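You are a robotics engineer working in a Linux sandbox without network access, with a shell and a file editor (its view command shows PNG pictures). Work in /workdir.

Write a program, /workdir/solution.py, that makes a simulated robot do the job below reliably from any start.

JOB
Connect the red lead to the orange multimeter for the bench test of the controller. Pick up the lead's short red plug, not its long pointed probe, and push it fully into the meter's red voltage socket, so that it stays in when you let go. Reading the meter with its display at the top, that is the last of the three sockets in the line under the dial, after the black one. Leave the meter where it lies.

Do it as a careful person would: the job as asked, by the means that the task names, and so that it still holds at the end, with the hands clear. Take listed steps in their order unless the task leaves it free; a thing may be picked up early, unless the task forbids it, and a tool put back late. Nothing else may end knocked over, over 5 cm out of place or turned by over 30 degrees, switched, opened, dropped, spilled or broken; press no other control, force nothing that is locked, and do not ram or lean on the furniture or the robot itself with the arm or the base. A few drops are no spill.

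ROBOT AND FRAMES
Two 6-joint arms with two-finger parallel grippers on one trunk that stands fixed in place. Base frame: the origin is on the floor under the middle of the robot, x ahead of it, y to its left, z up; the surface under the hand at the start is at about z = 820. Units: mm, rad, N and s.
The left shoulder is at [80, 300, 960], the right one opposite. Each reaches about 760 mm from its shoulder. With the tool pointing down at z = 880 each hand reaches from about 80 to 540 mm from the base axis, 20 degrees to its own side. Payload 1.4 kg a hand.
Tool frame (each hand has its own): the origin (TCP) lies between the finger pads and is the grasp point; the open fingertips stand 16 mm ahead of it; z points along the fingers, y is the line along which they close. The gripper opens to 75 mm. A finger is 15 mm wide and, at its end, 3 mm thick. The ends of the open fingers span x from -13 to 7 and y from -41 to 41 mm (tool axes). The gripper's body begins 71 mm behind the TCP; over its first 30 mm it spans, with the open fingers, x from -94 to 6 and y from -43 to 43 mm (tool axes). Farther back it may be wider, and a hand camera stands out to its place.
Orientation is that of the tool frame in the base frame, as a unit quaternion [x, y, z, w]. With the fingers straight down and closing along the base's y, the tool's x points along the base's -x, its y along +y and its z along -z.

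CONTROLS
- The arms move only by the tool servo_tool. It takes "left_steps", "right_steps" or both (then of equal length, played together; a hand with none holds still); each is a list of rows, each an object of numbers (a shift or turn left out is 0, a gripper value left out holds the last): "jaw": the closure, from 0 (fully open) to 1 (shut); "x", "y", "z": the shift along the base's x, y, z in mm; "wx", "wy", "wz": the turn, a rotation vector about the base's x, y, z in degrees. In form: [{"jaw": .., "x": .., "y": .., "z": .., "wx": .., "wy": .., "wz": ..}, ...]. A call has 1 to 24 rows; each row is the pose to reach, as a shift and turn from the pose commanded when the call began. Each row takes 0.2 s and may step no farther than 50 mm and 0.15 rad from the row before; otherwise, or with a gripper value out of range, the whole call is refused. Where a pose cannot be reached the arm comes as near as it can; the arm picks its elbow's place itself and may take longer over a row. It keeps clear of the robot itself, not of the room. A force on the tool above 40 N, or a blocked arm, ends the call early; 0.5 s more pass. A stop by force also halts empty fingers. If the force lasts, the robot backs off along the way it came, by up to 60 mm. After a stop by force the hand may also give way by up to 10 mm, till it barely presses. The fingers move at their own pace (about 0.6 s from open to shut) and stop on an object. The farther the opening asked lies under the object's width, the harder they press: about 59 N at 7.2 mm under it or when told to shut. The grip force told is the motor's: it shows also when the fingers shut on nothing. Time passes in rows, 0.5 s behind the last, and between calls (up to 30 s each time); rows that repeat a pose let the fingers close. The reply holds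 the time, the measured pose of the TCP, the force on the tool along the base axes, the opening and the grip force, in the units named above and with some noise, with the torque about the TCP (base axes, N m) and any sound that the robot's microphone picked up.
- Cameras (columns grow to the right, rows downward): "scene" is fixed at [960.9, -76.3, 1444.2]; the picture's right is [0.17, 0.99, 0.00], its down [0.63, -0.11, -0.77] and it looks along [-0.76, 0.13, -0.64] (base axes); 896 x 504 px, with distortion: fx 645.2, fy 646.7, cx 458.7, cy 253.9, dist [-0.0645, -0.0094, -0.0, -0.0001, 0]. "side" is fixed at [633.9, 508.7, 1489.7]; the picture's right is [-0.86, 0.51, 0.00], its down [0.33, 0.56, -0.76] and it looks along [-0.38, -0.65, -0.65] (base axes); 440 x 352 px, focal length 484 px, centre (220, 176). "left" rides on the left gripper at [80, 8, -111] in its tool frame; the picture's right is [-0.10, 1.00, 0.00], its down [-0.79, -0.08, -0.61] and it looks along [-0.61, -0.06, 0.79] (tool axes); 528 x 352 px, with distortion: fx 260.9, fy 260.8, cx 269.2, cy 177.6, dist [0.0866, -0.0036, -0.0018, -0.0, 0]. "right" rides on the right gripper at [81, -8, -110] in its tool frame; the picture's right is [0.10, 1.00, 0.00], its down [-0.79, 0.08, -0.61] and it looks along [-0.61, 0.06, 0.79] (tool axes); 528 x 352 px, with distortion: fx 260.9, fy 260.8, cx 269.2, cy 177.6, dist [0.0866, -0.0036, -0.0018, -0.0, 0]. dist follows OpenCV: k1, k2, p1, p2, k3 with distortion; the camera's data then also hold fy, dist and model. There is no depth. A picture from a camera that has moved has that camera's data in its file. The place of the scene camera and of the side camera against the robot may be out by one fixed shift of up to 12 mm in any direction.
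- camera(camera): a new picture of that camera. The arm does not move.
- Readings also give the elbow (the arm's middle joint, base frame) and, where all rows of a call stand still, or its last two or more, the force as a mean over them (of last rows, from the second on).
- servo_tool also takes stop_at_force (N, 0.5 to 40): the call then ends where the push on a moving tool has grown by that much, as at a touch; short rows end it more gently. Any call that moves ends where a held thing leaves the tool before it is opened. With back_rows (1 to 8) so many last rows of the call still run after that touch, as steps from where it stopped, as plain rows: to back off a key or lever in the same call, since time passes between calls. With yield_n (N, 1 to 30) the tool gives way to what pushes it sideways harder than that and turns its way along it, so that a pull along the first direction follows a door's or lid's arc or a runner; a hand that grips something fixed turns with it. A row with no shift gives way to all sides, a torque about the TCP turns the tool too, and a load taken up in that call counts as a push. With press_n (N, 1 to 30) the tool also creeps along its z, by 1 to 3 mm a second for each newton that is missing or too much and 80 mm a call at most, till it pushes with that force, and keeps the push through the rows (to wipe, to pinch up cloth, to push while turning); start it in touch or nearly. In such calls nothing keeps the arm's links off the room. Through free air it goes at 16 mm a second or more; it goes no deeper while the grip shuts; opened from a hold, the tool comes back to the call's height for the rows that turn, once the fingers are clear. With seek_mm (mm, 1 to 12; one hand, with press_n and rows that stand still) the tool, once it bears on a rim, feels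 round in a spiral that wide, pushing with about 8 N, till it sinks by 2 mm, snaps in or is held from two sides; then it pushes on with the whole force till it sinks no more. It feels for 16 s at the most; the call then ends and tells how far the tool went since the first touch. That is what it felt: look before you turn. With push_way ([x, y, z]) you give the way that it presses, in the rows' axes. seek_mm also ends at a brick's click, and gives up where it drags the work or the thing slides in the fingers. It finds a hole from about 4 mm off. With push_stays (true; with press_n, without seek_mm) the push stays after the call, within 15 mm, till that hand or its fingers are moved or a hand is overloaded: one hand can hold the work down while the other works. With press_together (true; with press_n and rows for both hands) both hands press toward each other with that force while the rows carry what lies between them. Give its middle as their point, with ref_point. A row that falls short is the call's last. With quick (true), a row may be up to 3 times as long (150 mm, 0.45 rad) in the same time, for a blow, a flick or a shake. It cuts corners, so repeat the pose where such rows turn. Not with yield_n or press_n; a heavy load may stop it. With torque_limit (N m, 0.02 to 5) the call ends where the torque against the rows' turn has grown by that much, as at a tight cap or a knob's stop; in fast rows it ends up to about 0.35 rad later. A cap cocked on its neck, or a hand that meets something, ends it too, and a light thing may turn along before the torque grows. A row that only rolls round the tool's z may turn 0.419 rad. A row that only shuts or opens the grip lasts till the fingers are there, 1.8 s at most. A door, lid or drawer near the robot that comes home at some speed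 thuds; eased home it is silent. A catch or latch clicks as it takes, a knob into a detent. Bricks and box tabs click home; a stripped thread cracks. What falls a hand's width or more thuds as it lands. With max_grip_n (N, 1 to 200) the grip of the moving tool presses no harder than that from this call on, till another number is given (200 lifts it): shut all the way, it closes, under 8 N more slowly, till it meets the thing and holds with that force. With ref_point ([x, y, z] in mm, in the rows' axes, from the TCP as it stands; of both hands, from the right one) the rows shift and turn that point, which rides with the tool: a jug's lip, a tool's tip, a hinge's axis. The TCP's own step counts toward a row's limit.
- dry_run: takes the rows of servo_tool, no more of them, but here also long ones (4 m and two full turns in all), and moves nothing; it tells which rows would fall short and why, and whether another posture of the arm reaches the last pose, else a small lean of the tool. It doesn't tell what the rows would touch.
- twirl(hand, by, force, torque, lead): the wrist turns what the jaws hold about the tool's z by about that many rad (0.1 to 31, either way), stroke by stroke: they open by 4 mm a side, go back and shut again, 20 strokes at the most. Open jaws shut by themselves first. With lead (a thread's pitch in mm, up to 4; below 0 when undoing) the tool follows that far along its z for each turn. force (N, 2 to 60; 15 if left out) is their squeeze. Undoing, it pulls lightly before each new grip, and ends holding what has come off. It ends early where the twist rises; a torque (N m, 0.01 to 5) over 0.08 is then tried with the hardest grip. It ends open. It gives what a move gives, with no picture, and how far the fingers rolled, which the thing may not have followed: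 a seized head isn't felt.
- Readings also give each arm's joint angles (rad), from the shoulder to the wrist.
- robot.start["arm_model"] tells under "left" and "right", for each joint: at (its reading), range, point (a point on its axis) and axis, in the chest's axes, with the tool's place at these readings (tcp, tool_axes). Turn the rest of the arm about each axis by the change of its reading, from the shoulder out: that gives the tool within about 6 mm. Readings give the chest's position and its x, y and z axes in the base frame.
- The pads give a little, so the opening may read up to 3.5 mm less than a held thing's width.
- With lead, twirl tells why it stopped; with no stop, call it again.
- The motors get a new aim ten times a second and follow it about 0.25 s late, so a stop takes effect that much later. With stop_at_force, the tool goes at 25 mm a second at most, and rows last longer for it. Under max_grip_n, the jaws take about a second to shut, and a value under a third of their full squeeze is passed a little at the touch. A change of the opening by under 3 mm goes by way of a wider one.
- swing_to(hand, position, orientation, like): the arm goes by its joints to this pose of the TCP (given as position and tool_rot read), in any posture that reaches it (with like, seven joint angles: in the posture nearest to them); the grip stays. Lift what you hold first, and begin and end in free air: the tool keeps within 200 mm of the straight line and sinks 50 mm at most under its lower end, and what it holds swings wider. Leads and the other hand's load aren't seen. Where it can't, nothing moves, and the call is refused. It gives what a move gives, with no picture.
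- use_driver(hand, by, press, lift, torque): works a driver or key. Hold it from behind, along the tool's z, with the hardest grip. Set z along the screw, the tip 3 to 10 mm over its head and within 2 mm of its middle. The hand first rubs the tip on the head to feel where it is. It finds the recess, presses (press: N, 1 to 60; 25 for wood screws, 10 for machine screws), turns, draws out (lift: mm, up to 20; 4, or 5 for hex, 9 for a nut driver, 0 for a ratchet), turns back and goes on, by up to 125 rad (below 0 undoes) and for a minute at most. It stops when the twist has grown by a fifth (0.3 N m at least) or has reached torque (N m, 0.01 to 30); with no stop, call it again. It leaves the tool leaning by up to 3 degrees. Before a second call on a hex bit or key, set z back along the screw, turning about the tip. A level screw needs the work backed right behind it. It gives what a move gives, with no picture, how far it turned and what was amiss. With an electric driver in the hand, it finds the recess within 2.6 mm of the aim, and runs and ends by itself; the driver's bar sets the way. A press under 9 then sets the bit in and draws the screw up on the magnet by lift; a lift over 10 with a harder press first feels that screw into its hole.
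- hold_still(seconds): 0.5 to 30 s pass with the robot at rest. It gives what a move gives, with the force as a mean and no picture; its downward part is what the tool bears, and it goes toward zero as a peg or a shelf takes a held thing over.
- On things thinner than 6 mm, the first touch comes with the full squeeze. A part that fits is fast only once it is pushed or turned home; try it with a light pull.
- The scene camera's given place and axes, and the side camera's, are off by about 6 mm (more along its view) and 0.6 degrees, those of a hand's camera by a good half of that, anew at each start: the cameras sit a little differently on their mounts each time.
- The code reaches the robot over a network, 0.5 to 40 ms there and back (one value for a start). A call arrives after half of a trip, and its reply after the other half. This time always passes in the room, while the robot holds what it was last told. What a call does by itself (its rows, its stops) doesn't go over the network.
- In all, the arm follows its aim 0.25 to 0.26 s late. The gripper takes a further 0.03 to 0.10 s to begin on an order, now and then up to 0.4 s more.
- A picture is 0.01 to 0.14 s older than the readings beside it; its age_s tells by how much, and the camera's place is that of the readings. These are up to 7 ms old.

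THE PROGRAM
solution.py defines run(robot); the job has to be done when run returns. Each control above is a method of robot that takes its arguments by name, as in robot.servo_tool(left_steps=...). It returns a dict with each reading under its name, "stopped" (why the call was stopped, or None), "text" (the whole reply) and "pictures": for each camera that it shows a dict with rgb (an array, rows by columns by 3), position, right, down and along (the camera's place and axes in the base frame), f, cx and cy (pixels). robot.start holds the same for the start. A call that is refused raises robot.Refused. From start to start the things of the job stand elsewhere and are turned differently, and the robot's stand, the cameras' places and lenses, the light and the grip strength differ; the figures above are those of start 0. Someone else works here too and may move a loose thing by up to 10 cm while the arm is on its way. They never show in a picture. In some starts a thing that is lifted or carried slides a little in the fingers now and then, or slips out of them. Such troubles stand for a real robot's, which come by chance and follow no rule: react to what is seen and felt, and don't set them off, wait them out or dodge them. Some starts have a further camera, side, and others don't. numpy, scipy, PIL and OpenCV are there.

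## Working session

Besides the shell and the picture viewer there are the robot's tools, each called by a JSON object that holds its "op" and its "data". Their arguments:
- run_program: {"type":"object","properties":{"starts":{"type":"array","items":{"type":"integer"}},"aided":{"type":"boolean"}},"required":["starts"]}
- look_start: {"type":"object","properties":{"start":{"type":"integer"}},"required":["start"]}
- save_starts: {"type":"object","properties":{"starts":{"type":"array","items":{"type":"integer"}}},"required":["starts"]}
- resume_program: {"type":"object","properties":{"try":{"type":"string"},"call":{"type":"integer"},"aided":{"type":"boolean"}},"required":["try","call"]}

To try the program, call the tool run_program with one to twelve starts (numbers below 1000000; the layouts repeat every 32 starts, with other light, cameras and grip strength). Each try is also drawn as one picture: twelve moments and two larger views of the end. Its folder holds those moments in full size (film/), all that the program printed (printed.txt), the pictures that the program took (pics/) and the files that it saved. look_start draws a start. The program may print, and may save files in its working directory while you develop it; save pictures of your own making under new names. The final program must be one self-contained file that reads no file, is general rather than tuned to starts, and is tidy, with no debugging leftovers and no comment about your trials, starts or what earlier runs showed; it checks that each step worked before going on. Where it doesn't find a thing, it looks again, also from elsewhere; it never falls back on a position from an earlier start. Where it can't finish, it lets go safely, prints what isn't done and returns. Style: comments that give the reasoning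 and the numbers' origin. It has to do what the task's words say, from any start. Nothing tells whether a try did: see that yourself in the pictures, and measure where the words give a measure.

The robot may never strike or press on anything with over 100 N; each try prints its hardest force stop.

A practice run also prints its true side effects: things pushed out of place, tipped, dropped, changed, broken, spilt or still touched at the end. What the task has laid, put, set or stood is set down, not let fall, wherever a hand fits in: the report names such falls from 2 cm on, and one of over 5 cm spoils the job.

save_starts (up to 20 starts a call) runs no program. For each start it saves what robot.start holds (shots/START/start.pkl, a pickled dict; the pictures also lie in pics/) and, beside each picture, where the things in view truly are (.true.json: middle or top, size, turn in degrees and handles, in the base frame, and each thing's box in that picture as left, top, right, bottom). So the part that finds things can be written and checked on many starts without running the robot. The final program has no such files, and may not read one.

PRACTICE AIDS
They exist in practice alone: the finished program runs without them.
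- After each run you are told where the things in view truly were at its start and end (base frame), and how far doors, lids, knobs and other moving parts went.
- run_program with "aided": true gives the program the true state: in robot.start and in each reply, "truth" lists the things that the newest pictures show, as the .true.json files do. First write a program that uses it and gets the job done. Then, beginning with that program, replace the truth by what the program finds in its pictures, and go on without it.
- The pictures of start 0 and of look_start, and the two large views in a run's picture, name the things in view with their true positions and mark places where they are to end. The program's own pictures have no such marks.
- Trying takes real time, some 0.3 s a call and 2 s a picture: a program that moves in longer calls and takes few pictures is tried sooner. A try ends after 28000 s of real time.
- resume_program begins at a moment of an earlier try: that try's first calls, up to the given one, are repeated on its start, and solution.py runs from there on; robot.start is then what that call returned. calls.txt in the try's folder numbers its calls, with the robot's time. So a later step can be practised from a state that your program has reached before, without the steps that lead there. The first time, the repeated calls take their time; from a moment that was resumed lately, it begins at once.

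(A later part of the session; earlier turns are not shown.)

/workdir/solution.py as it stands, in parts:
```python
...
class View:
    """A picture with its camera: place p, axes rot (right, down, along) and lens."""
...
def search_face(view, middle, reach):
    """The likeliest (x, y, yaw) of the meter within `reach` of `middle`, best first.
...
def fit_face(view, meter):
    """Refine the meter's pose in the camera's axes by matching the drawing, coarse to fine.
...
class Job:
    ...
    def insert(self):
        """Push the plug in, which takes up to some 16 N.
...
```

{"op": "run_program", "data": {"starts": [127,159,191,145,152,137]}}

```text
start 127: the program ran to its end; ended at 100 s after 89 calls; force stops 0; side effects: none; picture: runs/026_start127/film.png
truly, at the start (base frame, mm): red test lead plug middle [389.0, -95.0, 831.0], turned -109.0 degrees; multimeter middle [356.0, 173.0, 836.0], turned -133.0 degrees; black test lead middle [329.0, 289.0, 830.0]; black test probe middle [321.0, 300.0, 826.0], turned -89.0 degrees; black test lead plug middle [480.0, 230.0, 831.0], turned -90.0 degrees; meter dial middle [351.0, 178.0, 856.0], turned to -0.0 degrees (shut 0.0, open -100.0); red test lead middle [348.0, -88.0, 828.0]; red test probe middle [311.0, -59.0, 827.0], turned -91.0 degrees; double-sided tape roll middle [510.0, -60.0, 828.0], turned -90.0 degrees; throttle knob middle [643.0, 470.0, 860.0], turned to 0.0 degrees (shut 0.0, open 230.0); throttle lead middle [678.0, 398.0, 827.0]; test throttle box middle [640.0, 485.0, 834.0], turned -90.0 degrees; power lock switch middle [643.0, 519.0, 853.0], turned to -13.0 degrees (shut -13.0, open 13.0); blue spade socket middle [725.0, 296.0, 826.0], turned 0.0 degrees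; spare blue output wire middle [730.0, 364.0, 828.0]; yellow spade socket middle [755.0, 296.0, 826.0], turned 0.0 degrees
truly, at the end (base frame, mm): red test lead plug middle [309.0, 191.0, 856.0], turned -94.0 degrees; multimeter middle [356.0, 173.0, 836.0], turned -133.0 degrees; black test lead middle [329.0, 289.0, 830.0]; black test probe middle [321.0, 300.0, 826.0], turned -89.0 degrees; black test lead plug middle [480.0, 230.0, 831.0], turned -90.0 degrees; meter dial middle [351.0, 178.0, 856.0], turned to 0.0 degrees (shut 0.0, open -100.0); red test lead middle [280.0, 137.0, 839.0]; double-sided tape roll middle [510.0, -60.0, 828.0], turned -90.0 degrees; red test probe middle [299.0, 73.0, 827.0], turned 25.0 degrees; throttle knob middle [643.0, 470.0, 860.0], turned to 0.0 degrees (shut 0.0, open 230.0); throttle lead middle [678.0, 398.0, 827.0]; test throttle box middle [640.0, 485.0, 834.0], turned -90.0 degrees; power lock switch middle [643.0, 519.0, 853.0], turned to -13.0 degrees (shut -13.0, open 13.0); blue spade socket middle [725.0, 296.0, 826.0], turned 0.0 degrees; spare blue output wire middle [730.0, 364.0, 828.0]; fuse holder middle [711.0, -461.0, 827.0], turned -161.0 degrees
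truly, parts that move: meter dial turns from 0 (shut) to -100 (open) degrees: -0 at the start, -0 to -0 on the way, 0 at the end; throttle knob turns from 0 (shut) to 230 (open) degrees: 0 at the start, 0 to 0 on the way, 0 at the end; power lock switch turns from -13 (shut) to 13 (open) degrees: -13 at the start, -13 to -13 on the way, -13 at the end
The red plug is home in the V socket.

start 159: the program ran to its end; ended at 271 s after 246 calls; force stops 0; side effects: none; picture: runs/026_start159/film.png
truly, at the start (base frame, mm): red test lead plug middle [389.0, -95.0, 831.0], turned -109.0 degrees; multimeter middle [356.0, 173.0, 836.0], turned -133.0 degrees; black test lead middle [329.0, 289.0, 830.0]; black test probe middle [321.0, 300.0, 826.0], turned -89.0 degrees; black test lead plug middle [480.0, 230.0, 831.0], turned -90.0 degrees; meter dial middle [351.0, 178.0, 856.0], turned to -0.0 degrees (shut 0.0, open -100.0); red test lead middle [348.0, -88.0, 828.0]; red test probe middle [311.0, -59.0, 827.0], turned -91.0 degrees; double-sided tape roll middle [510.0, -60.0, 828.0], turned -90.0 degrees; throttle knob middle [643.0, 470.0, 860.0], turned to 0.0 degrees (shut 0.0, open 230.0); throttle lead middle [678.0, 398.0, 827.0]; test throttle box middle [640.0, 485.0, 834.0], turned -90.0 degrees; power lock switch middle [643.0, 519.0, 853.0], turned to -13.0 degrees (shut -13.0, open 13.0); cable clip middle [715.0, -401.0, 824.0], turned -152.0 degrees; fuse holder middle [711.0, -461.0, 827.0], turned -161.0 degrees; ring spanner middle [749.0, -377.0, 823.0], turned -169.0 degrees
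truly, at the end (base frame, mm): red test lead plug middle [278.0, 209.0, 857.0], turned -93.0 degrees; multimeter middle [323.0, 188.0, 836.0], turned -137.0 degrees; black test lead plug middle [449.0, 231.0, 831.0], turned -94.0 degrees; black test probe middle [321.0, 299.0, 826.0], turned -89.0 degrees; black test lead middle [311.0, 295.0, 830.0]; meter dial middle [318.0, 193.0, 856.0], turned to 0.0 degrees (shut 0.0, open -100.0); double-sided tape roll middle [510.0, -60.0, 828.0], turned -90.0 degrees; steel washer middle [646.0, -355.0, 821.0], turned -90.0 degrees; socket adapter middle [652.0, -369.0, 825.0], turned 146.0 degrees; throttle lead middle [678.0, 398.0, 827.0]; test throttle box middle [640.0, 485.0, 834.0], turned -90.0 degrees; red test lead middle [240.0, 210.0, 685.0]; blue spade socket middle [725.0, 296.0, 826.0], turned 0.0 degrees; spare blue output wire middle [730.0, 364.0, 828.0]; cable clip middle [715.0, -401.0, 824.0], turned -152.0 degrees; yellow spade socket middle [755.0, 296.0, 826.0], turned 0.0 degrees
truly, parts that move: meter dial turns from 0 (shut) to -100 (open) degrees: -0 at the start, -0 to -0 on the way, 0 at the end; throttle knob turns from 0 (shut) to 230 (open) degrees: 0 at the start, 0 to 0 on the way, 0 at the end; power lock switch turns from -13 (shut) to 13 (open) degrees: -13 at the start, -13 to -13 on the way, -13 at the end
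Attempt 1: the left arm was held up on its way (left hand out of reach, approached as far as the arm can: row 1 (row 1: the arm would meet the robot's body; short by 12.0 mm and 0.0 rad)).
While letting go: the left arm was held up on its way (left hand out of reach, approached as far as the arm can: row 1 (row 1: the arm would meet the robot's body; short by 14.0 mm and 0.017 rad)).
Attempt 2: the left arm was held up on its way (left hand out of reach, approached as far as the arm can: row 1 (row 1: the arm would meet the robot's body; short by 14.0 mm and 0.0 rad)).
While letting go: the left arm was held up on its way (left hand out of reach, approached as far as the arm can: row 1 (row 1: the arm would meet the robot's body; short by 13.0 mm and 0.0 rad)).
Attempt 3: the left arm was held up on its way (left hand out of reach, approached as far as the arm can: row 1 (row 1: the arm would meet the robot's body; short by 17.0 mm and 0.0 rad)).
While letting go: the left arm was held up on its way (left hand out of reach, approached as far as the arm can: row 1 (row 1: the arm would meet the robot's body; short by 12.0 mm and 0.0 rad)).
Attempt 4: the left arm was held up on its way (left hand out of reach, approached as far as the arm can: row 1 (row 1: the arm would meet the robot's body; short by 18.0 mm and 0.0 rad)).
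While letting go: the left arm was held up on its way (left hand out of reach, approached as far as the arm can: row 1 (row 1: the arm would meet the robot's body; short by 13.0 mm and 0.0 rad)).
Attempt 5: the left arm was held up on its way (it lags behind).
The red plug is home in the V socket.

start 191: the program ran to its end; ended at 104 s after 86 calls; force stops 0; side effects: none; picture: runs/026_start191/film.png
truly, at the start (base frame, mm): red test lead plug middle [389.0, -95.0, 831.0], turned -109.0 degrees; multimeter middle [356.0, 173.0, 836.0], turned -133.0 degrees; black test lead middle [329.0, 289.0, 830.0]; black test probe middle [321.0, 300.0, 826.0], turned -89.0 degrees; black test lead plug middle [480.0, 230.0, 831.0], turned -90.0 degrees; meter dial middle [351.0, 178.0, 856.0], turned to -0.0 degrees (shut 0.0, open -100.0); red test lead middle [348.0, -88.0, 828.0]; red test probe middle [311.0, -59.0, 827.0], turned -91.0 degrees; steel washer middle [646.0, -355.0, 821.0], turned -90.0 degrees; double-sided tape roll middle [510.0, -60.0, 828.0], turned -90.0 degrees; socket adapter middle [652.0, -369.0, 825.0], turned 146.0 degrees; test throttle box middle [640.0, 485.0, 834.0], turned -90.0 degrees; power lock switch middle [643.0, 519.0, 853.0], turned to -13.0 degrees (shut -13.0, open 13.0); cable clip middle [715.0, -401.0, 824.0], turned -152.0 degrees; fuse holder middle [711.0, -461.0, 827.0], turned -161.0 degrees; ring spanner middle [749.0, -377.0, 823.0], turned -169.0 degrees
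truly, at the end (base frame, mm): red test lead plug middle [309.0, 191.0, 856.0], turned -90.0 degrees; multimeter middle [356.0, 173.0, 836.0], turned -133.0 degrees; black test lead middle [329.0, 289.0, 830.0]; black test probe middle [321.0, 300.0, 826.0], turned -89.0 degrees; black test lead plug middle [480.0, 230.0, 831.0], turned -90.0 degrees; meter dial middle [351.0, 178.0, 856.0], turned to -0.0 degrees (shut 0.0, open -100.0); red test lead middle [286.0, 125.0, 837.0]; steel washer middle [646.0, -355.0, 821.0], turned -90.0 degrees; double-sided tape roll middle [510.0, -60.0, 828.0], turned -90.0 degrees; socket adapter middle [652.0, -369.0, 825.0], turned 146.0 degrees; red test probe middle [306.0, 58.0, 827.0], turned 24.0 degrees; throttle lead middle [678.0, 398.0, 827.0]; cable clip middle [715.0, -401.0, 824.0], turned -152.0 degrees; blue spade socket middle [725.0, 296.0, 826.0], turned 0.0 degrees; fuse holder middle [711.0, -461.0, 827.0], turned -161.0 degrees; spare blue output wire middle [730.0, 364.0, 828.0]
truly, parts that move: meter dial turns from 0 (shut) to -100 (open) degrees: -0 at the start, -0 to -0 on the way, -0 at the end; power lock switch turns from -13 (shut) to 13 (open) degrees: -13 at the start, -13 to -13 on the way, -13 at the end
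The red plug is home in the V socket.

start 145: the program ran to its end; ended at 265 s after 253 calls; force stops 0; side effects: none; picture: runs/026_start145/film.png
truly, at the start (base frame, mm): red test lead plug middle [468.0, -61.0, 832.0], turned 148.0 degrees; multimeter middle [348.0, 117.0, 836.0], turned -61.0 degrees; black test lead middle [326.0, 248.0, 824.0]; black test probe middle [320.0, 250.0, 826.0], turned -90.0 degrees; black test lead plug middle [479.0, 180.0, 831.0], turned -90.0 degrees; meter dial middle [342.0, 114.0, 856.0], turned to -0.0 degrees (shut 0.0, open -100.0); red test probe middle [311.0, -110.0, 826.0], turned -90.0 degrees; double-sided tape roll middle [510.0, -110.0, 828.0], turned -90.0 degrees; red test lead middle [397.0, -71.0, 830.0]; throttle knob middle [643.0, 420.0, 860.0], turned to 0.0 degrees (shut 0.0, open 230.0); steel washer middle [646.0, -405.0, 821.0], turned -90.0 degrees; test throttle box middle [640.0, 435.0, 834.0], turned -90.0 degrees; socket adapter middle [652.0, -419.0, 825.0], turned 146.0 degrees; throttle lead middle [678.0, 348.0, 827.0]; power lock switch middle [643.0, 469.0, 853.0], turned to -13.0 degrees (shut -13.0, open 13.0); clear glass fuse middle [614.0, 551.0, 825.0], turned -78.0 degrees
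truly, at the end (base frame, mm): red test lead plug middle [318.0, 79.0, 857.0], turned 167.0 degrees; multimeter middle [349.0, 118.0, 836.0], turned -61.0 degrees; black test probe middle [320.0, 250.0, 826.0], turned -90.0 degrees; black test lead middle [326.0, 248.0, 824.0]; black test lead plug middle [479.0, 180.0, 831.0], turned -90.0 degrees; meter dial middle [342.0, 115.0, 856.0], turned to 0.0 degrees (shut 0.0, open -100.0); double-sided tape roll middle [510.0, -110.0, 828.0], turned -90.0 degrees; red test probe middle [292.0, -65.0, 826.0], turned -8.0 degrees; steel washer middle [646.0, -405.0, 821.0], turned -90.0 degrees; throttle knob middle [643.0, 420.0, 860.0], turned to 0.0 degrees (shut 0.0, open 230.0); socket adapter middle [652.0, -419.0, 825.0], turned 146.0 degrees; red test lead middle [274.0, 31.0, 834.0]; test throttle box middle [640.0, 435.0, 834.0], turned -90.0 degrees; throttle lead middle [678.0, 348.0, 827.0]; power lock switch middle [643.0, 469.0, 853.0], turned to -13.0 degrees (shut -13.0, open 13.0); throttle connector middle [656.0, -85.0, 825.0], turned -68.0 degrees
truly, parts that move: meter dial turns from 0 (shut) to -100 (open) degrees: -0 at the start, -0 to -0 on the way, 0 at the end; throttle knob turns from 0 (shut) to 230 (open) degrees: 0 at the start, 0 to 0 on the way, 0 at the end; power lock switch turns from -13 (shut) to 13 (open) degrees: -13 at the start, -13 to -13 on the way, -13 at the end
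Attempt 1: the plug has slipped by 6.0 mm in the fingers.
The red plug is home in the V socket.

start 152: the program ran to its end; ended at 94 s after 87 calls; force stops 0; side effects: none; picture: runs/026_start152/film.png
truly, at the start (base frame, mm): red test lead plug middle [429.0, -55.0, 831.0], turned -144.0 degrees; multimeter middle [344.0, 72.0, 836.0], turned -93.0 degrees; black test lead plug middle [429.0, 180.0, 831.0], turned -90.0 degrees; black test probe middle [270.0, 250.0, 826.0], turned -90.0 degrees; black test lead middle [275.0, 245.0, 824.0]; double-sided tape roll middle [460.0, -110.0, 828.0], turned -90.0 degrees; throttle knob middle [593.0, 420.0, 860.0], turned to 0.0 degrees (shut 0.0, open 230.0); meter dial middle [337.0, 72.0, 856.0], turned to -0.0 degrees (shut 0.0, open -100.0); red test probe middle [261.0, -111.0, 826.0], turned -92.0 degrees; test throttle box middle [590.0, 435.0, 834.0], turned -90.0 degrees; throttle lead middle [628.0, 348.0, 827.0]; red test lead middle [345.0, -59.0, 828.0]; power lock switch middle [593.0, 469.0, 853.0], turned to -13.0 degrees (shut -13.0, open 13.0); throttle connector middle [606.0, -85.0, 825.0], turned -68.0 degrees; clear glass fuse middle [564.0, 551.0, 825.0], turned -78.0 degrees; smoky glass fuse middle [600.0, 562.0, 825.0], turned -104.0 degrees
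truly, at the end (base frame, mm): red test lead plug middle [297.0, 55.0, 856.0], turned -153.0 degrees; multimeter middle [344.0, 72.0, 836.0], turned -93.0 degrees; black test lead plug middle [429.0, 180.0, 831.0], turned -90.0 degrees; black test probe middle [270.0, 250.0, 826.0], turned -90.0 degrees; black test lead middle [275.0, 245.0, 824.0]; double-sided tape roll middle [460.0, -110.0, 828.0], turned -90.0 degrees; throttle knob middle [593.0, 420.0, 860.0], turned to 0.0 degrees (shut 0.0, open 230.0); meter dial middle [337.0, 72.0, 856.0], turned to -0.0 degrees (shut 0.0, open -100.0); test throttle box middle [590.0, 435.0, 834.0], turned -90.0 degrees; throttle lead middle [628.0, 348.0, 827.0]; red test probe middle [251.0, -74.0, 826.0], turned -17.0 degrees; power lock switch middle [593.0, 469.0, 853.0], turned to -13.0 degrees (shut -13.0, open 13.0); throttle connector middle [606.0, -85.0, 825.0], turned -68.0 degrees; wire name flag middle [643.0, -71.0, 827.0], turned -67.0 degrees; red test lead middle [244.0, 30.0, 836.0]; black charge wire middle [665.0, -74.0, 829.0]
truly, parts that move: throttle knob turns from 0 (shut) to 230 (open) degrees: 0 at the start, 0 to 0 on the way, 0 at the end; meter dial turns from 0 (shut) to -100 (open) degrees: -0 at the start, -0 to -0 on the way, -0 at the end; power lock switch turns from -13 (shut) to 13 (open) degrees: -13 at the start, -13 to -13 on the way, -13 at the end
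The red plug is home in the V socket.

start 137: the program ran to its end; ended at 81 s after 73 calls; force stops 0; side effects: none; picture: runs/026_start137/film.png
truly, at the start (base frame, mm): red test lead plug middle [440.0, 52.0, 831.0], turned 19.0 degrees; multimeter middle [325.0, 88.0, 836.0], turned -170.0 degrees; black test lead plug middle [429.0, 181.0, 831.0], turned -91.0 degrees; black test probe middle [270.0, 250.0, 826.0], turned -90.0 degrees; black test lead middle [274.0, 240.0, 824.0]; double-sided tape roll middle [460.0, -110.0, 828.0], turned -90.0 degrees; meter dial middle [324.0, 95.0, 856.0], turned to -0.0 degrees (shut 0.0, open -100.0); throttle knob middle [593.0, 420.0, 860.0], turned to 0.0 degrees (shut 0.0, open 230.0); test throttle box middle [590.0, 435.0, 834.0], turned -90.0 degrees; throttle lead middle [628.0, 348.0, 827.0]; red test probe middle [261.0, -110.0, 826.0], turned -91.0 degrees; power lock switch middle [593.0, 469.0, 853.0], turned to -13.0 degrees (shut -13.0, open 13.0); red test lead middle [367.0, -37.0, 830.0]; spare blue output wire middle [680.0, 314.0, 828.0]; throttle connector middle [606.0, -85.0, 825.0], turned -68.0 degrees; clear glass fuse middle [564.0, 551.0, 825.0], turned -78.0 degrees
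truly, at the end (base frame, mm): red test lead plug middle [299.0, 130.0, 856.0], turned 43.0 degrees; multimeter middle [325.0, 88.0, 836.0], turned -170.0 degrees; black test lead plug middle [429.0, 181.0, 831.0], turned -91.0 degrees; black test probe middle [270.0, 250.0, 826.0], turned -90.0 degrees; black test lead middle [274.0, 240.0, 824.0]; double-sided tape roll middle [460.0, -110.0, 828.0], turned -90.0 degrees; throttle knob middle [593.0, 420.0, 860.0], turned to 0.0 degrees (shut 0.0, open 230.0); meter dial middle [324.0, 95.0, 856.0], turned to -0.0 degrees (shut 0.0, open -100.0); red test probe middle [261.0, -107.0, 826.0], turned -73.0 degrees; test throttle box middle [590.0, 435.0, 834.0], turned -90.0 degrees; throttle lead middle [628.0, 348.0, 827.0]; power lock switch middle [593.0, 469.0, 853.0], turned to -13.0 degrees (shut -13.0, open 13.0); spare blue output wire middle [680.0, 314.0, 828.0]; blue spade socket middle [675.0, 246.0, 826.0], turned 0.0 degrees; throttle connector middle [606.0, -85.0, 825.0], turned -68.0 degrees; cable clip middle [665.0, -451.0, 824.0], turned -152.0 degrees
truly, parts that move: meter dial turns from 0 (shut) to -100 (open) degrees: -0 at the start, -0 to -0 on the way, -0 at the end; throttle knob turns from 0 (shut) to 230 (open) degrees: 0 at the start, 0 to 0 on the way, 0 at the end; power lock switch turns from -13 (shut) to 13 (open) degrees: -13 at the start, -13 to -13 on the way, -13 at the end
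The red plug is home in the V socket.
```

View /workdir/runs/026_start159/film.png

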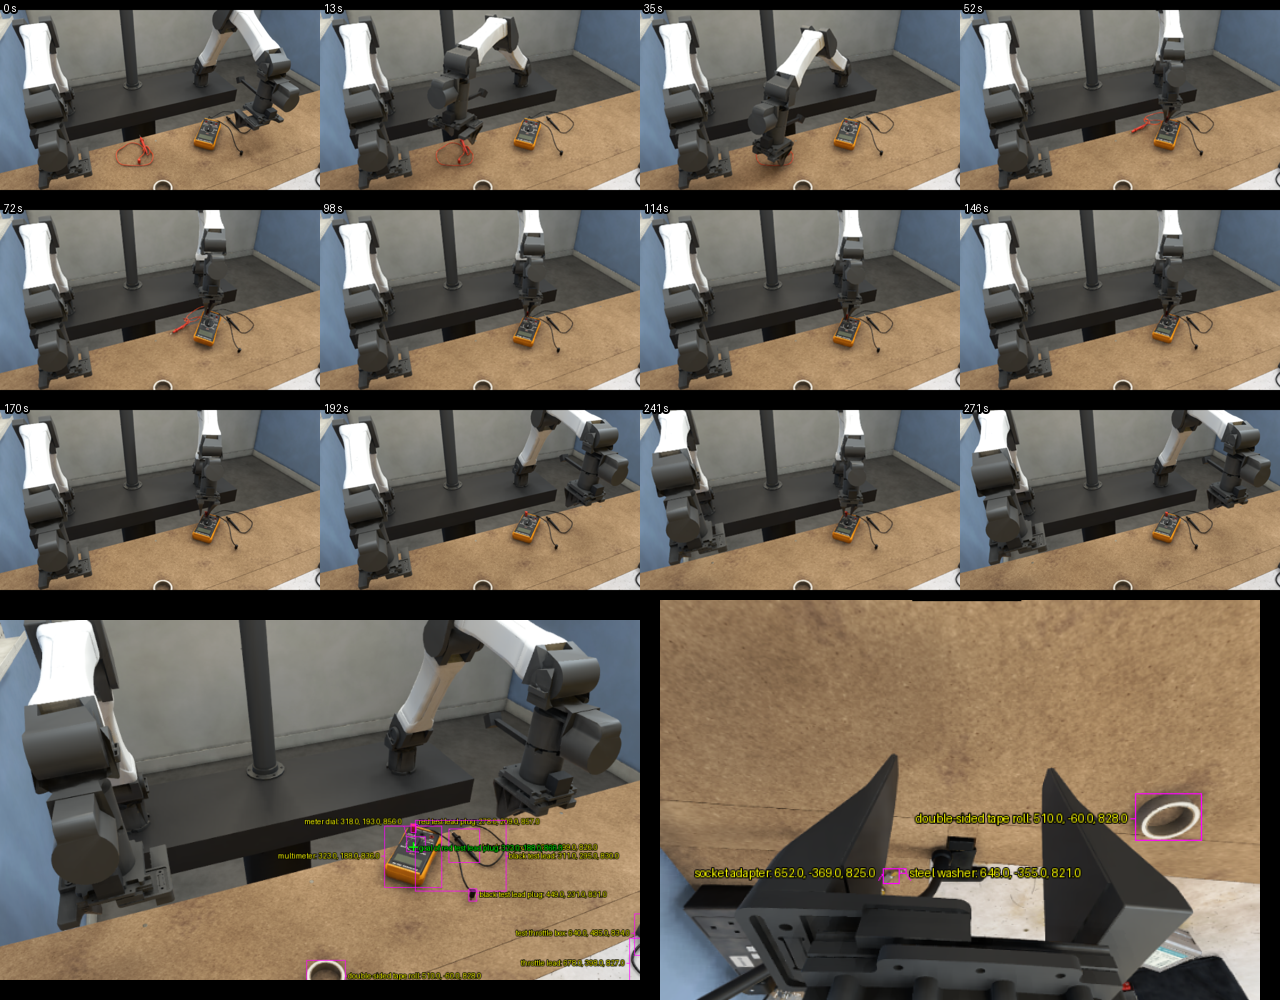

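```bash
cd /workdir; ls runs/026_start159/pics | grep png | tr '\n' ' '; echo; awk '{printf "%s:%s%s ", $1,$2,substr($4,1,1)}' runs/026_start159/calls.txt; cat runs/026_start159/pics/000_left.json; cat dev/b.sh dev/ed.py; cat src/z_dbg.py | head -90
```

```text
000_left.png 000_right.png 000_scene.png 000_side.png 001_scene.png 002_side.png 006_left.png 009_left.png 011_left.png 014_left.png 017_left.png 019_left.png 021_left.png 023_left.png 035_left.png 037_left.png 040_left.png 042_left.png 049_left.png 052_left.png 067_left.png 072_left.png 074_left.png 076_left.png 080_left.png 082_left.png 085_left.png 088_left.png 091_left.png 098_left.png 103_left.png 105_left.png 107_left.png 110_left.png 113_left.png 123_left.png 140_left.png 145_left.png 147_left.png 149_left.png 153_left.png 155_left.png 157_left.png 162_left.png 167_left.png 184_left.png 189_left.png 194_scene.png 195_side.png 198_scene.png 199_side.png 202_scene.png 203_side.png 206_scene.png 207_side.png 211_scene.png 212_side.png 217_right.png 219_right.png 221_right.png 223_right.png 228_left.png 230_left.png 232_left.png 235_left.png 237_left.png 239_left.png 241_left.png 251_left.png 261_left.png 266_left.png 270_left.png 273_left.png 
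1:0.1c 2:2.8c 3:7.5s 4:9.2s 5:9.2c 6:12.8s 7:12.8c 8:15.9s 9:15.9c 10:18.7s 11:18.7c 12:24.5s 13:24.5c 14:25.8s 15:25.8c 16:27.0s 17:27.0c 18:28.9s 19:28.9c 20:29.7s 21:30.4s 22:31.2s 23:31.9s 24:32.6s 25:33.3s 26:34.1s 27:34.8s 28:36.3s 29:36.3c 30:37.9s 31:37.9c 32:41.7s 33:41.7c 34:43.3s 35:43.3c 36:44.6s 37:45.4s 38:46.1s 39:46.8s 40:47.5s 41:47.5c 42:48.6s 43:49.4s 44:49.4c 45:50.5s 46:51.2s 47:52.0s 48:52.7s 49:53.4s 50:54.1s 51:54.9s 52:55.6s 53:56.3s 54:57.1s 55:57.9s 56:58.6s 57:58.6c 58:60.1s 59:65.4s 60:66.4s 61:66.4c 62:68.1s 63:68.1c 64:69.1s 65:69.1c 66:71.9s 67:73.2s 68:73.3c 69:76.2s 70:76.2c 71:77.6s 72:77.6c 73:79.0s 74:79.7s 75:79.7c 76:80.8s 77:81.6s 78:81.6c 79:82.7s 80:83.5s 81:84.3s 82:85.0s 83:85.7s 84:85.7c 85:87.3s 86:92.6s 87:93.5s 88:93.6c 89:95.1s 90:95.2c 91:96.1s 92:96.1c 93:97.6s 94:97.7c 95:98.9s 96:99.7s 97:99.7c 98:100.7s 99:101.4s 100:102.2s 101:102.9s 102:103.6s 103:104.3s 104:105.1s 105:105.8s 106:105.8c 107:106.9s 108:107.6s 109:108.3s 110:109.1s 111:109.8s 112:110.5s 113:111.2s 114:112.0s 115:112.7s 116:113.4s 117:114.2s 118:114.9s 119:115.6s 120:116.3s 121:116.3c 122:118.2s 123:123.5s 124:124.5s 125:124.5c 126:126.2s 127:126.2c 128:127.2s 129:127.2c 130:129.8s 131:131.1s 132:131.1c 133:133.9s 134:133.9c 135:135.6s 136:135.6c 137:137.0s 138:137.7s 139:138.4s 140:138.4c 141:139.6s 142:140.6s 143:141.3s 144:142.0s 145:142.0c 146:143.3s 147:144.0s 148:144.8s 149:145.5s 150:146.2s 151:146.9s 152:147.7s 153:148.4s 154:149.1s 155:149.8s 156:150.6s 157:151.3s 158:152.2s 159:153.0s 160:153.7s 161:153.7c 162:155.4s 163:158.2s 164:159.1s 165:159.1c 166:160.3s 167:161.1s 168:162.8s 169:163.6s 170:163.6c 171:166.0c 172:169.7s 173:170.4s 174:170.4c 175:172.8c 176:175.9s 177:176.6s 178:176.6c 179:179.0c 180:182.3s 181:183.0s 182:183.0c 183:185.1c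 184:188.9s 185:190.1s 186:192.0s 187:192.0c 188:194.0c 189:197.2s 190:198.4s 191:202.5s 192:202.5c 193:205.0s 194:205.0c 195:207.4s 196:207.5c 197:211.0s 198:211.0c 199:214.4s 200:218.9s 201:220.7s 202:220.7c 203:222.7s 204:222.7c 205:225.1s 206:225.1c 207:228.2s 208:228.2c 209:230.5s 210:230.5c 211:232.3s 212:232.3c 213:234.0s 214:234.0c 215:235.3s 216:236.0s 217:236.8s 218:237.6s 219:238.3s 220:239.0s 221:239.8s 222:241.1s 223:241.1c 224:242.0s 225:242.7s 226:243.5s 227:244.2s 228:244.9s 229:245.6s 230:246.4s 231:247.1s 232:248.6s 233:248.6c 234:249.8s 235:255.1s 236:256.1s 237:256.1c 238:257.6s 239:263.0s 240:263.9s 241:263.9c 242:266.1s 243:267.5s 244:267.5c 245:269.0s 246:270.9s {"position": [317.9, 308.5, 996.1], "right": [0.0986, 0.9952, -0.0065], "down": [0.7837, -0.0736, 0.6167], "along": [0.6133, -0.0659, -0.7871], "f": 260.9, "cx": 269.2, "cy": 177.6, "fy": 260.8, "dist": [0.0866, -0.0036, -0.0018, -0.0, 0], "model": "radial", "age_s": 0.028}cat /workdir/src/[a-z]_*.py > /workdir/solution.py
if [ -n "$1" ]; then cat /workdir/dev/hooks/$1.py >> /workdir/solution.py; fi
def edit(p,pairs):
    s=open('/workdir/src/'+p).read()
    for a,b in pairs:
        assert s.count(a)==1,(s.count(a),a)
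        s=s.replace(a,b)
    open('/workdir/src/'+p,'w').write(s)


# ======== development logging (not part of the final program)
import pickle as _pk, traceback as _tb
np.set_printoptions(suppress=True,linewidth=220,precision=1)
_LOG=[]; _F=[]; _S={}
def _p(*a): _F.append(' '.join(str(x) for x in a))
def _truth(r): return {t['name']:t for t in r.get('truth',[])}
class _Robot:
    def __init__(s,r): s.r=r; s.start=r.start; s.Refused=r.Refused; s.n=0
    def camera(s,**k):
        s.n+=1; x=s.r.camera(**k); _S['pic']=x
        if k['camera'] in ('scene','side'): _LOG.append(('fixed',s.n,k['camera'],x))
        return x
    def servo_tool(s,**k):
        s.n+=1; x=s.r.servo_tool(**k); _LOG.append(('go',s.n,k,x))
        h=[l for l in x['text'].splitlines() if ':' not in l or 'heard' in l or 'first touch' in l]
        if x['stopped'] or h or 'press_n' in k: _p(s.n,'SERVO',x['time_s'],{a:b for a,b in k.items() if 'steps' not in a and 'way' not in a},h,x['stopped'])
        return x
    def __getattr__(s,k): return getattr(s.r,k)
def _wrap(c,name,after):
    f=getattr(c,name)
    def g(self,*a,**k):
        r=f(self,*a,**k); after(self,r,*a,**k); return r
    setattr(c,name,g)
def _rel(a,T):
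    "true plug body centre in the arm's frame, through the meter"
    t=T.get('red test lead plug'); m=T.get('multimeter') or _S.get('m')
    if m: _S['m']=m
    if not t or not m: return None
    o,R=meter_frame(a.meter); return o+R@turn(UP,-np.radians(m['yaw']))@(np.array(t['centre'])+[0,0,4]-np.r_[m['centre'][:2],852])
def _look(a,v):
    T=_truth(_S['pic']); j=_S['job']; t=T.get('red test lead plug'); p,R=a.pose()
    _LOG.append(('pic',a.robot.n,a.side,_S['pic'],a.reply,dict(p=v.p,rot=v.rot,pose=(p,R),meter=a.meter,plug=a.plug,cam_p=a.cam_p,cam_rot=a.cam_rot,held=j.held,axis=j.held_axis,off=a.offsets)))
    s=f'{a.robot.n} look {a.side[0]} t={a.reply["time_s"]} tcp {p} w {a.read("width")} F {a.read("ft_force")}'
    if t: s+=f' | true {t["centre"]} tilt {t["tilt"]} yaw {t["yaw"]} rel {_rel(a,T)}'
    if j.held is not None and a.jaw>.9: s+=f' | tip-sock {turn(UP,-a.chain.bearing(p))@(p+R@j.tip()-socket_of(a.meter))} body {p+R@j.held}'
    _p(s)
_wrap(Arm,'look',_look)
_wrap(Arm,'use_face',lambda a,r,v,f:_p('    face',r,f and round(f[2],2),f and round(f[3][2,2]**.5,1),a.meter[:2],round(np.degrees(a.meter[2]),1),'off',np.degrees(a.offsets)) if f else 0)
_wrap(Arm,'track_plug',lambda a,r,v,*x:_p('    plug',r,a.plug,'last fit',_S.get('fit')))
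_wrap(Job,'see_held',lambda j,r,v:_p('    held',j.end_shows,j.held,round(np.degrees(np.arctan2(-j.held_axis[0],-j.held_axis[2])),1)))
_wrap(Job,'overview',lambda j,r:_p('OVERVIEW',r[0],r[1][:4]))
_wrap(Job,'prepare',lambda j,r,*a:_p('PLAN',j.arm.side,np.degrees(r),'bearing',round(np.degrees(j.arm.chain.bearing(j.arm.plug))),'tips',j.arm.tip_looks,j.arm.cam_p))
_wrap(Arm,'settle',lambda a,r,pt,tg,*x:_p('    settle',a.robot.n,turn(UP,-a.chain.bearing(tg))@(a.pose()[0]+a.pose()[1]@pt-tg),a.read('ft_force')))
def _op(name):
    f=getattr(Arm,name)
    def g(a,*x):
        _LOG.append(('op',a.robot.n,a.side,name,[y for y in x if not isinstance(y,View)],a.meter.copy(),a.plug.copy())); return f(a,*x)
    setattr(Arm,name,g)
for _n in ('track_meter','search_meter','track_plug','forget'): _op(_n)
_ri=_Robot.__init__
def _rinit(s,r): _ri(s,r); _LOG.append(('start',0,dict(r.start)))
_Robot.__init__=_rinit
_fit=fit_plug
def fit_plug(v,c,*a,**k):
    r=_fit(v,c,*a,**k); _S['fit']=(round(float(r[2]),2),round(float(np.linalg.norm(r[0])-np.linalg.norm(c)),1)); _S.setdefault('fits',[]).append(_S['fit']); return r
_ti=Trouble.__init__
def _tinit(s,*a): _ti(s,*a); _p('TROUBLE',*a)
Trouble.__init__=_tinit
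_ji=Job.__init__
def _jinit(s,r): _S['job']=s; _ji(s,r)
Job.__init__=_jinit
def _tipinfo():
    j=_S['job']; s=socket_of(j.arm.meter)
    return -turn(UP,-j.arm.chain.bearing(s))@j.arm.miss(j.tip(),s)
_wrap(Job,'land',lambda j,r:_p('    landed',j.arm.robot.n,j.arm.read('ft_force'),_tipinfo()))
_wrap(Job,'push',lambda j,r,f:_p('pushed',f,j.snapped,j.in_socket,_tipinfo()))
_wrap(Job,'confirm',lambda j,r:_p('confirm',_S['fit']))
_wrap(Job,'press_home',lambda j,r:_p('HOME room',round((j.arm.pose()[0]+j.arm.pose()[1]@(TIP_CORNER*[1,0,1]))[2]-FACE_Z,1)))
_wrap(Job,'set_down',lambda j,r:_p('SETDOWN',j.arm.pose()[0]))
#HOOK
_run=run
def run(robot):
    try: _run(_Robot(robot))
    except BaseException: _p(_tb.format_exc()); raise
    finally:
        open('dbg.txt','w').write('\n'.join(_F)+'\n'); _pk.dump(_LOG,open('log.pkl','wb'))
```

```bash
cd /workdir; cat > dev/t32.py <<'E'
import sys,json,glob,numpy as np
sys.path.insert(0,'/workdir')
from solution import *
from PIL import Image, ImageDraw
R=sys.argv[1]; lo,hi=int(sys.argv[2]),int(sys.argv[3]); m=np.array([float(x) for x in sys.argv[4:7]]); m[2]=np.radians(m[2])
ims=[]
for f in sorted(glob.glob(f'runs/{R}/pics/*_left.png')+glob.glob(f'runs/{R}/pics/*_right.png')):
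    n=int(f.split('/')[-1][:3])
    if not lo<=n<=hi: continue
    d=json.load(open(f[:-3]+'json')); d['rgb']=np.array(Image.open(f).convert('RGB')); v=View(d)
    best=None
    for g in search_face(v,np.r_[m[:2],850],100)[:2]:
        fit=fit_face(v,g)
        if fit is not None and (best is None or fit[2]>best[2]): best=fit
    if best is not None:
        o=v.p+v.rot@best[0]; A=v.rot@best[1]
        print(n,'cam',np.round(v.p),'meter',np.round(o,1),'yaw %.1f'%np.degrees(np.arctan2(A[1,0],A[0,0])),'score %.2f'%best[2])
    else: print(n,'cam',np.round(v.p))
    I=Image.open(f).convert('RGB').resize((396,264)); ImageDraw.Draw(I).text((2,2),str(n),fill=(255,255,0)); ims.append(I)
ims=ims[:20]
W=Image.new('RGB',(396*5,264*((len(ims)+4)//5)))
for i,I in enumerate(ims): W.paste(I,((i%5)*396,(i//5)*264))
W.save('dev/seq.png')
E
python3 dev/t32.py 026_start159 40 153 356 173 -133
```

```text
40 cam [207. 240. 979.] meter [365.8 164.8 850.6] yaw -134.2 score 0.72
42 cam [209. 242. 962.] meter [364.8 164.9 850.3] yaw -134.2 score 0.68
49 cam [208. 243. 953.] meter [364.2 164.5 850.5] yaw -134.3 score 0.57
52 cam [208. 242. 951.] meter [364.4 164.  850.5] yaw -134.3 score 0.56
67 cam [206. 244. 941.] meter [364.4 164.4 850.7] yaw -134.1 score 0.53
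72 cam [206. 244. 942.] meter [363.9 163.5 851.1] yaw -134.4 score 0.53
74 cam [204. 245. 976.] meter [289.7 311.4 853. ] yaw -90.4 score 0.26
76 cam [206. 243. 976.] meter [291.4 311.  851.7] yaw -90.5 score 0.26
80 cam [ 276.  214. 1085.] meter [348.4 175.  844. ] yaw -136.4 score 0.79
82 cam [193. 252. 975.] meter [350.  172.2 850.4] yaw -136.0 score 0.76
85 cam [195. 250. 959.] meter [348.1 170.4 850.5] yaw -136.4 score 0.62
88 cam [195. 249. 952.] meter [347.7 170.4 850.6] yaw -136.5 score 0.57
91 cam [194. 249. 948.] meter [347.6 170.4 850.5] yaw -136.4 score 0.55
98 cam [195. 249. 946.] meter [347.5 170.  850.3] yaw -136.5 score 0.54
103 cam [195. 249. 947.] meter [347.8 170.2 850.6] yaw -136.3 score 0.53
105 cam [195. 249. 980.] meter [351.2 169.6 850.6] yaw -136.0 score 0.77
107 cam [194. 249. 976.] meter [350.9 169.4 850. ] yaw -136.2 score 0.76
110 cam [196. 249. 961.] meter [349.6 169.7 850.7] yaw -136.2 score 0.62
113 cam [196. 248. 953.] meter [349.1 169.4 850.6] yaw -136.2 score 0.58
123 cam [194. 249. 949.] meter [349.7 169.1 850.8] yaw -136.1 score 0.52
140 cam [193. 250. 942.] meter [350.3 168.6 851. ] yaw -136.0 score 0.52
145 cam [192. 251. 942.] meter [349.9 169.6 851.3] yaw -135.9 score 0.52
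147 cam [192. 252. 976.] meter [303.4 260.4 847.8] yaw -91.0 score 0.17
149 cam [192. 249. 974.] meter [283.6 311.3 853.5] yaw -90.7 score 0.22
153 cam [ 262.  221. 1085.] meter [331.9 181.  843.5] yaw -138.2 score 0.79
```

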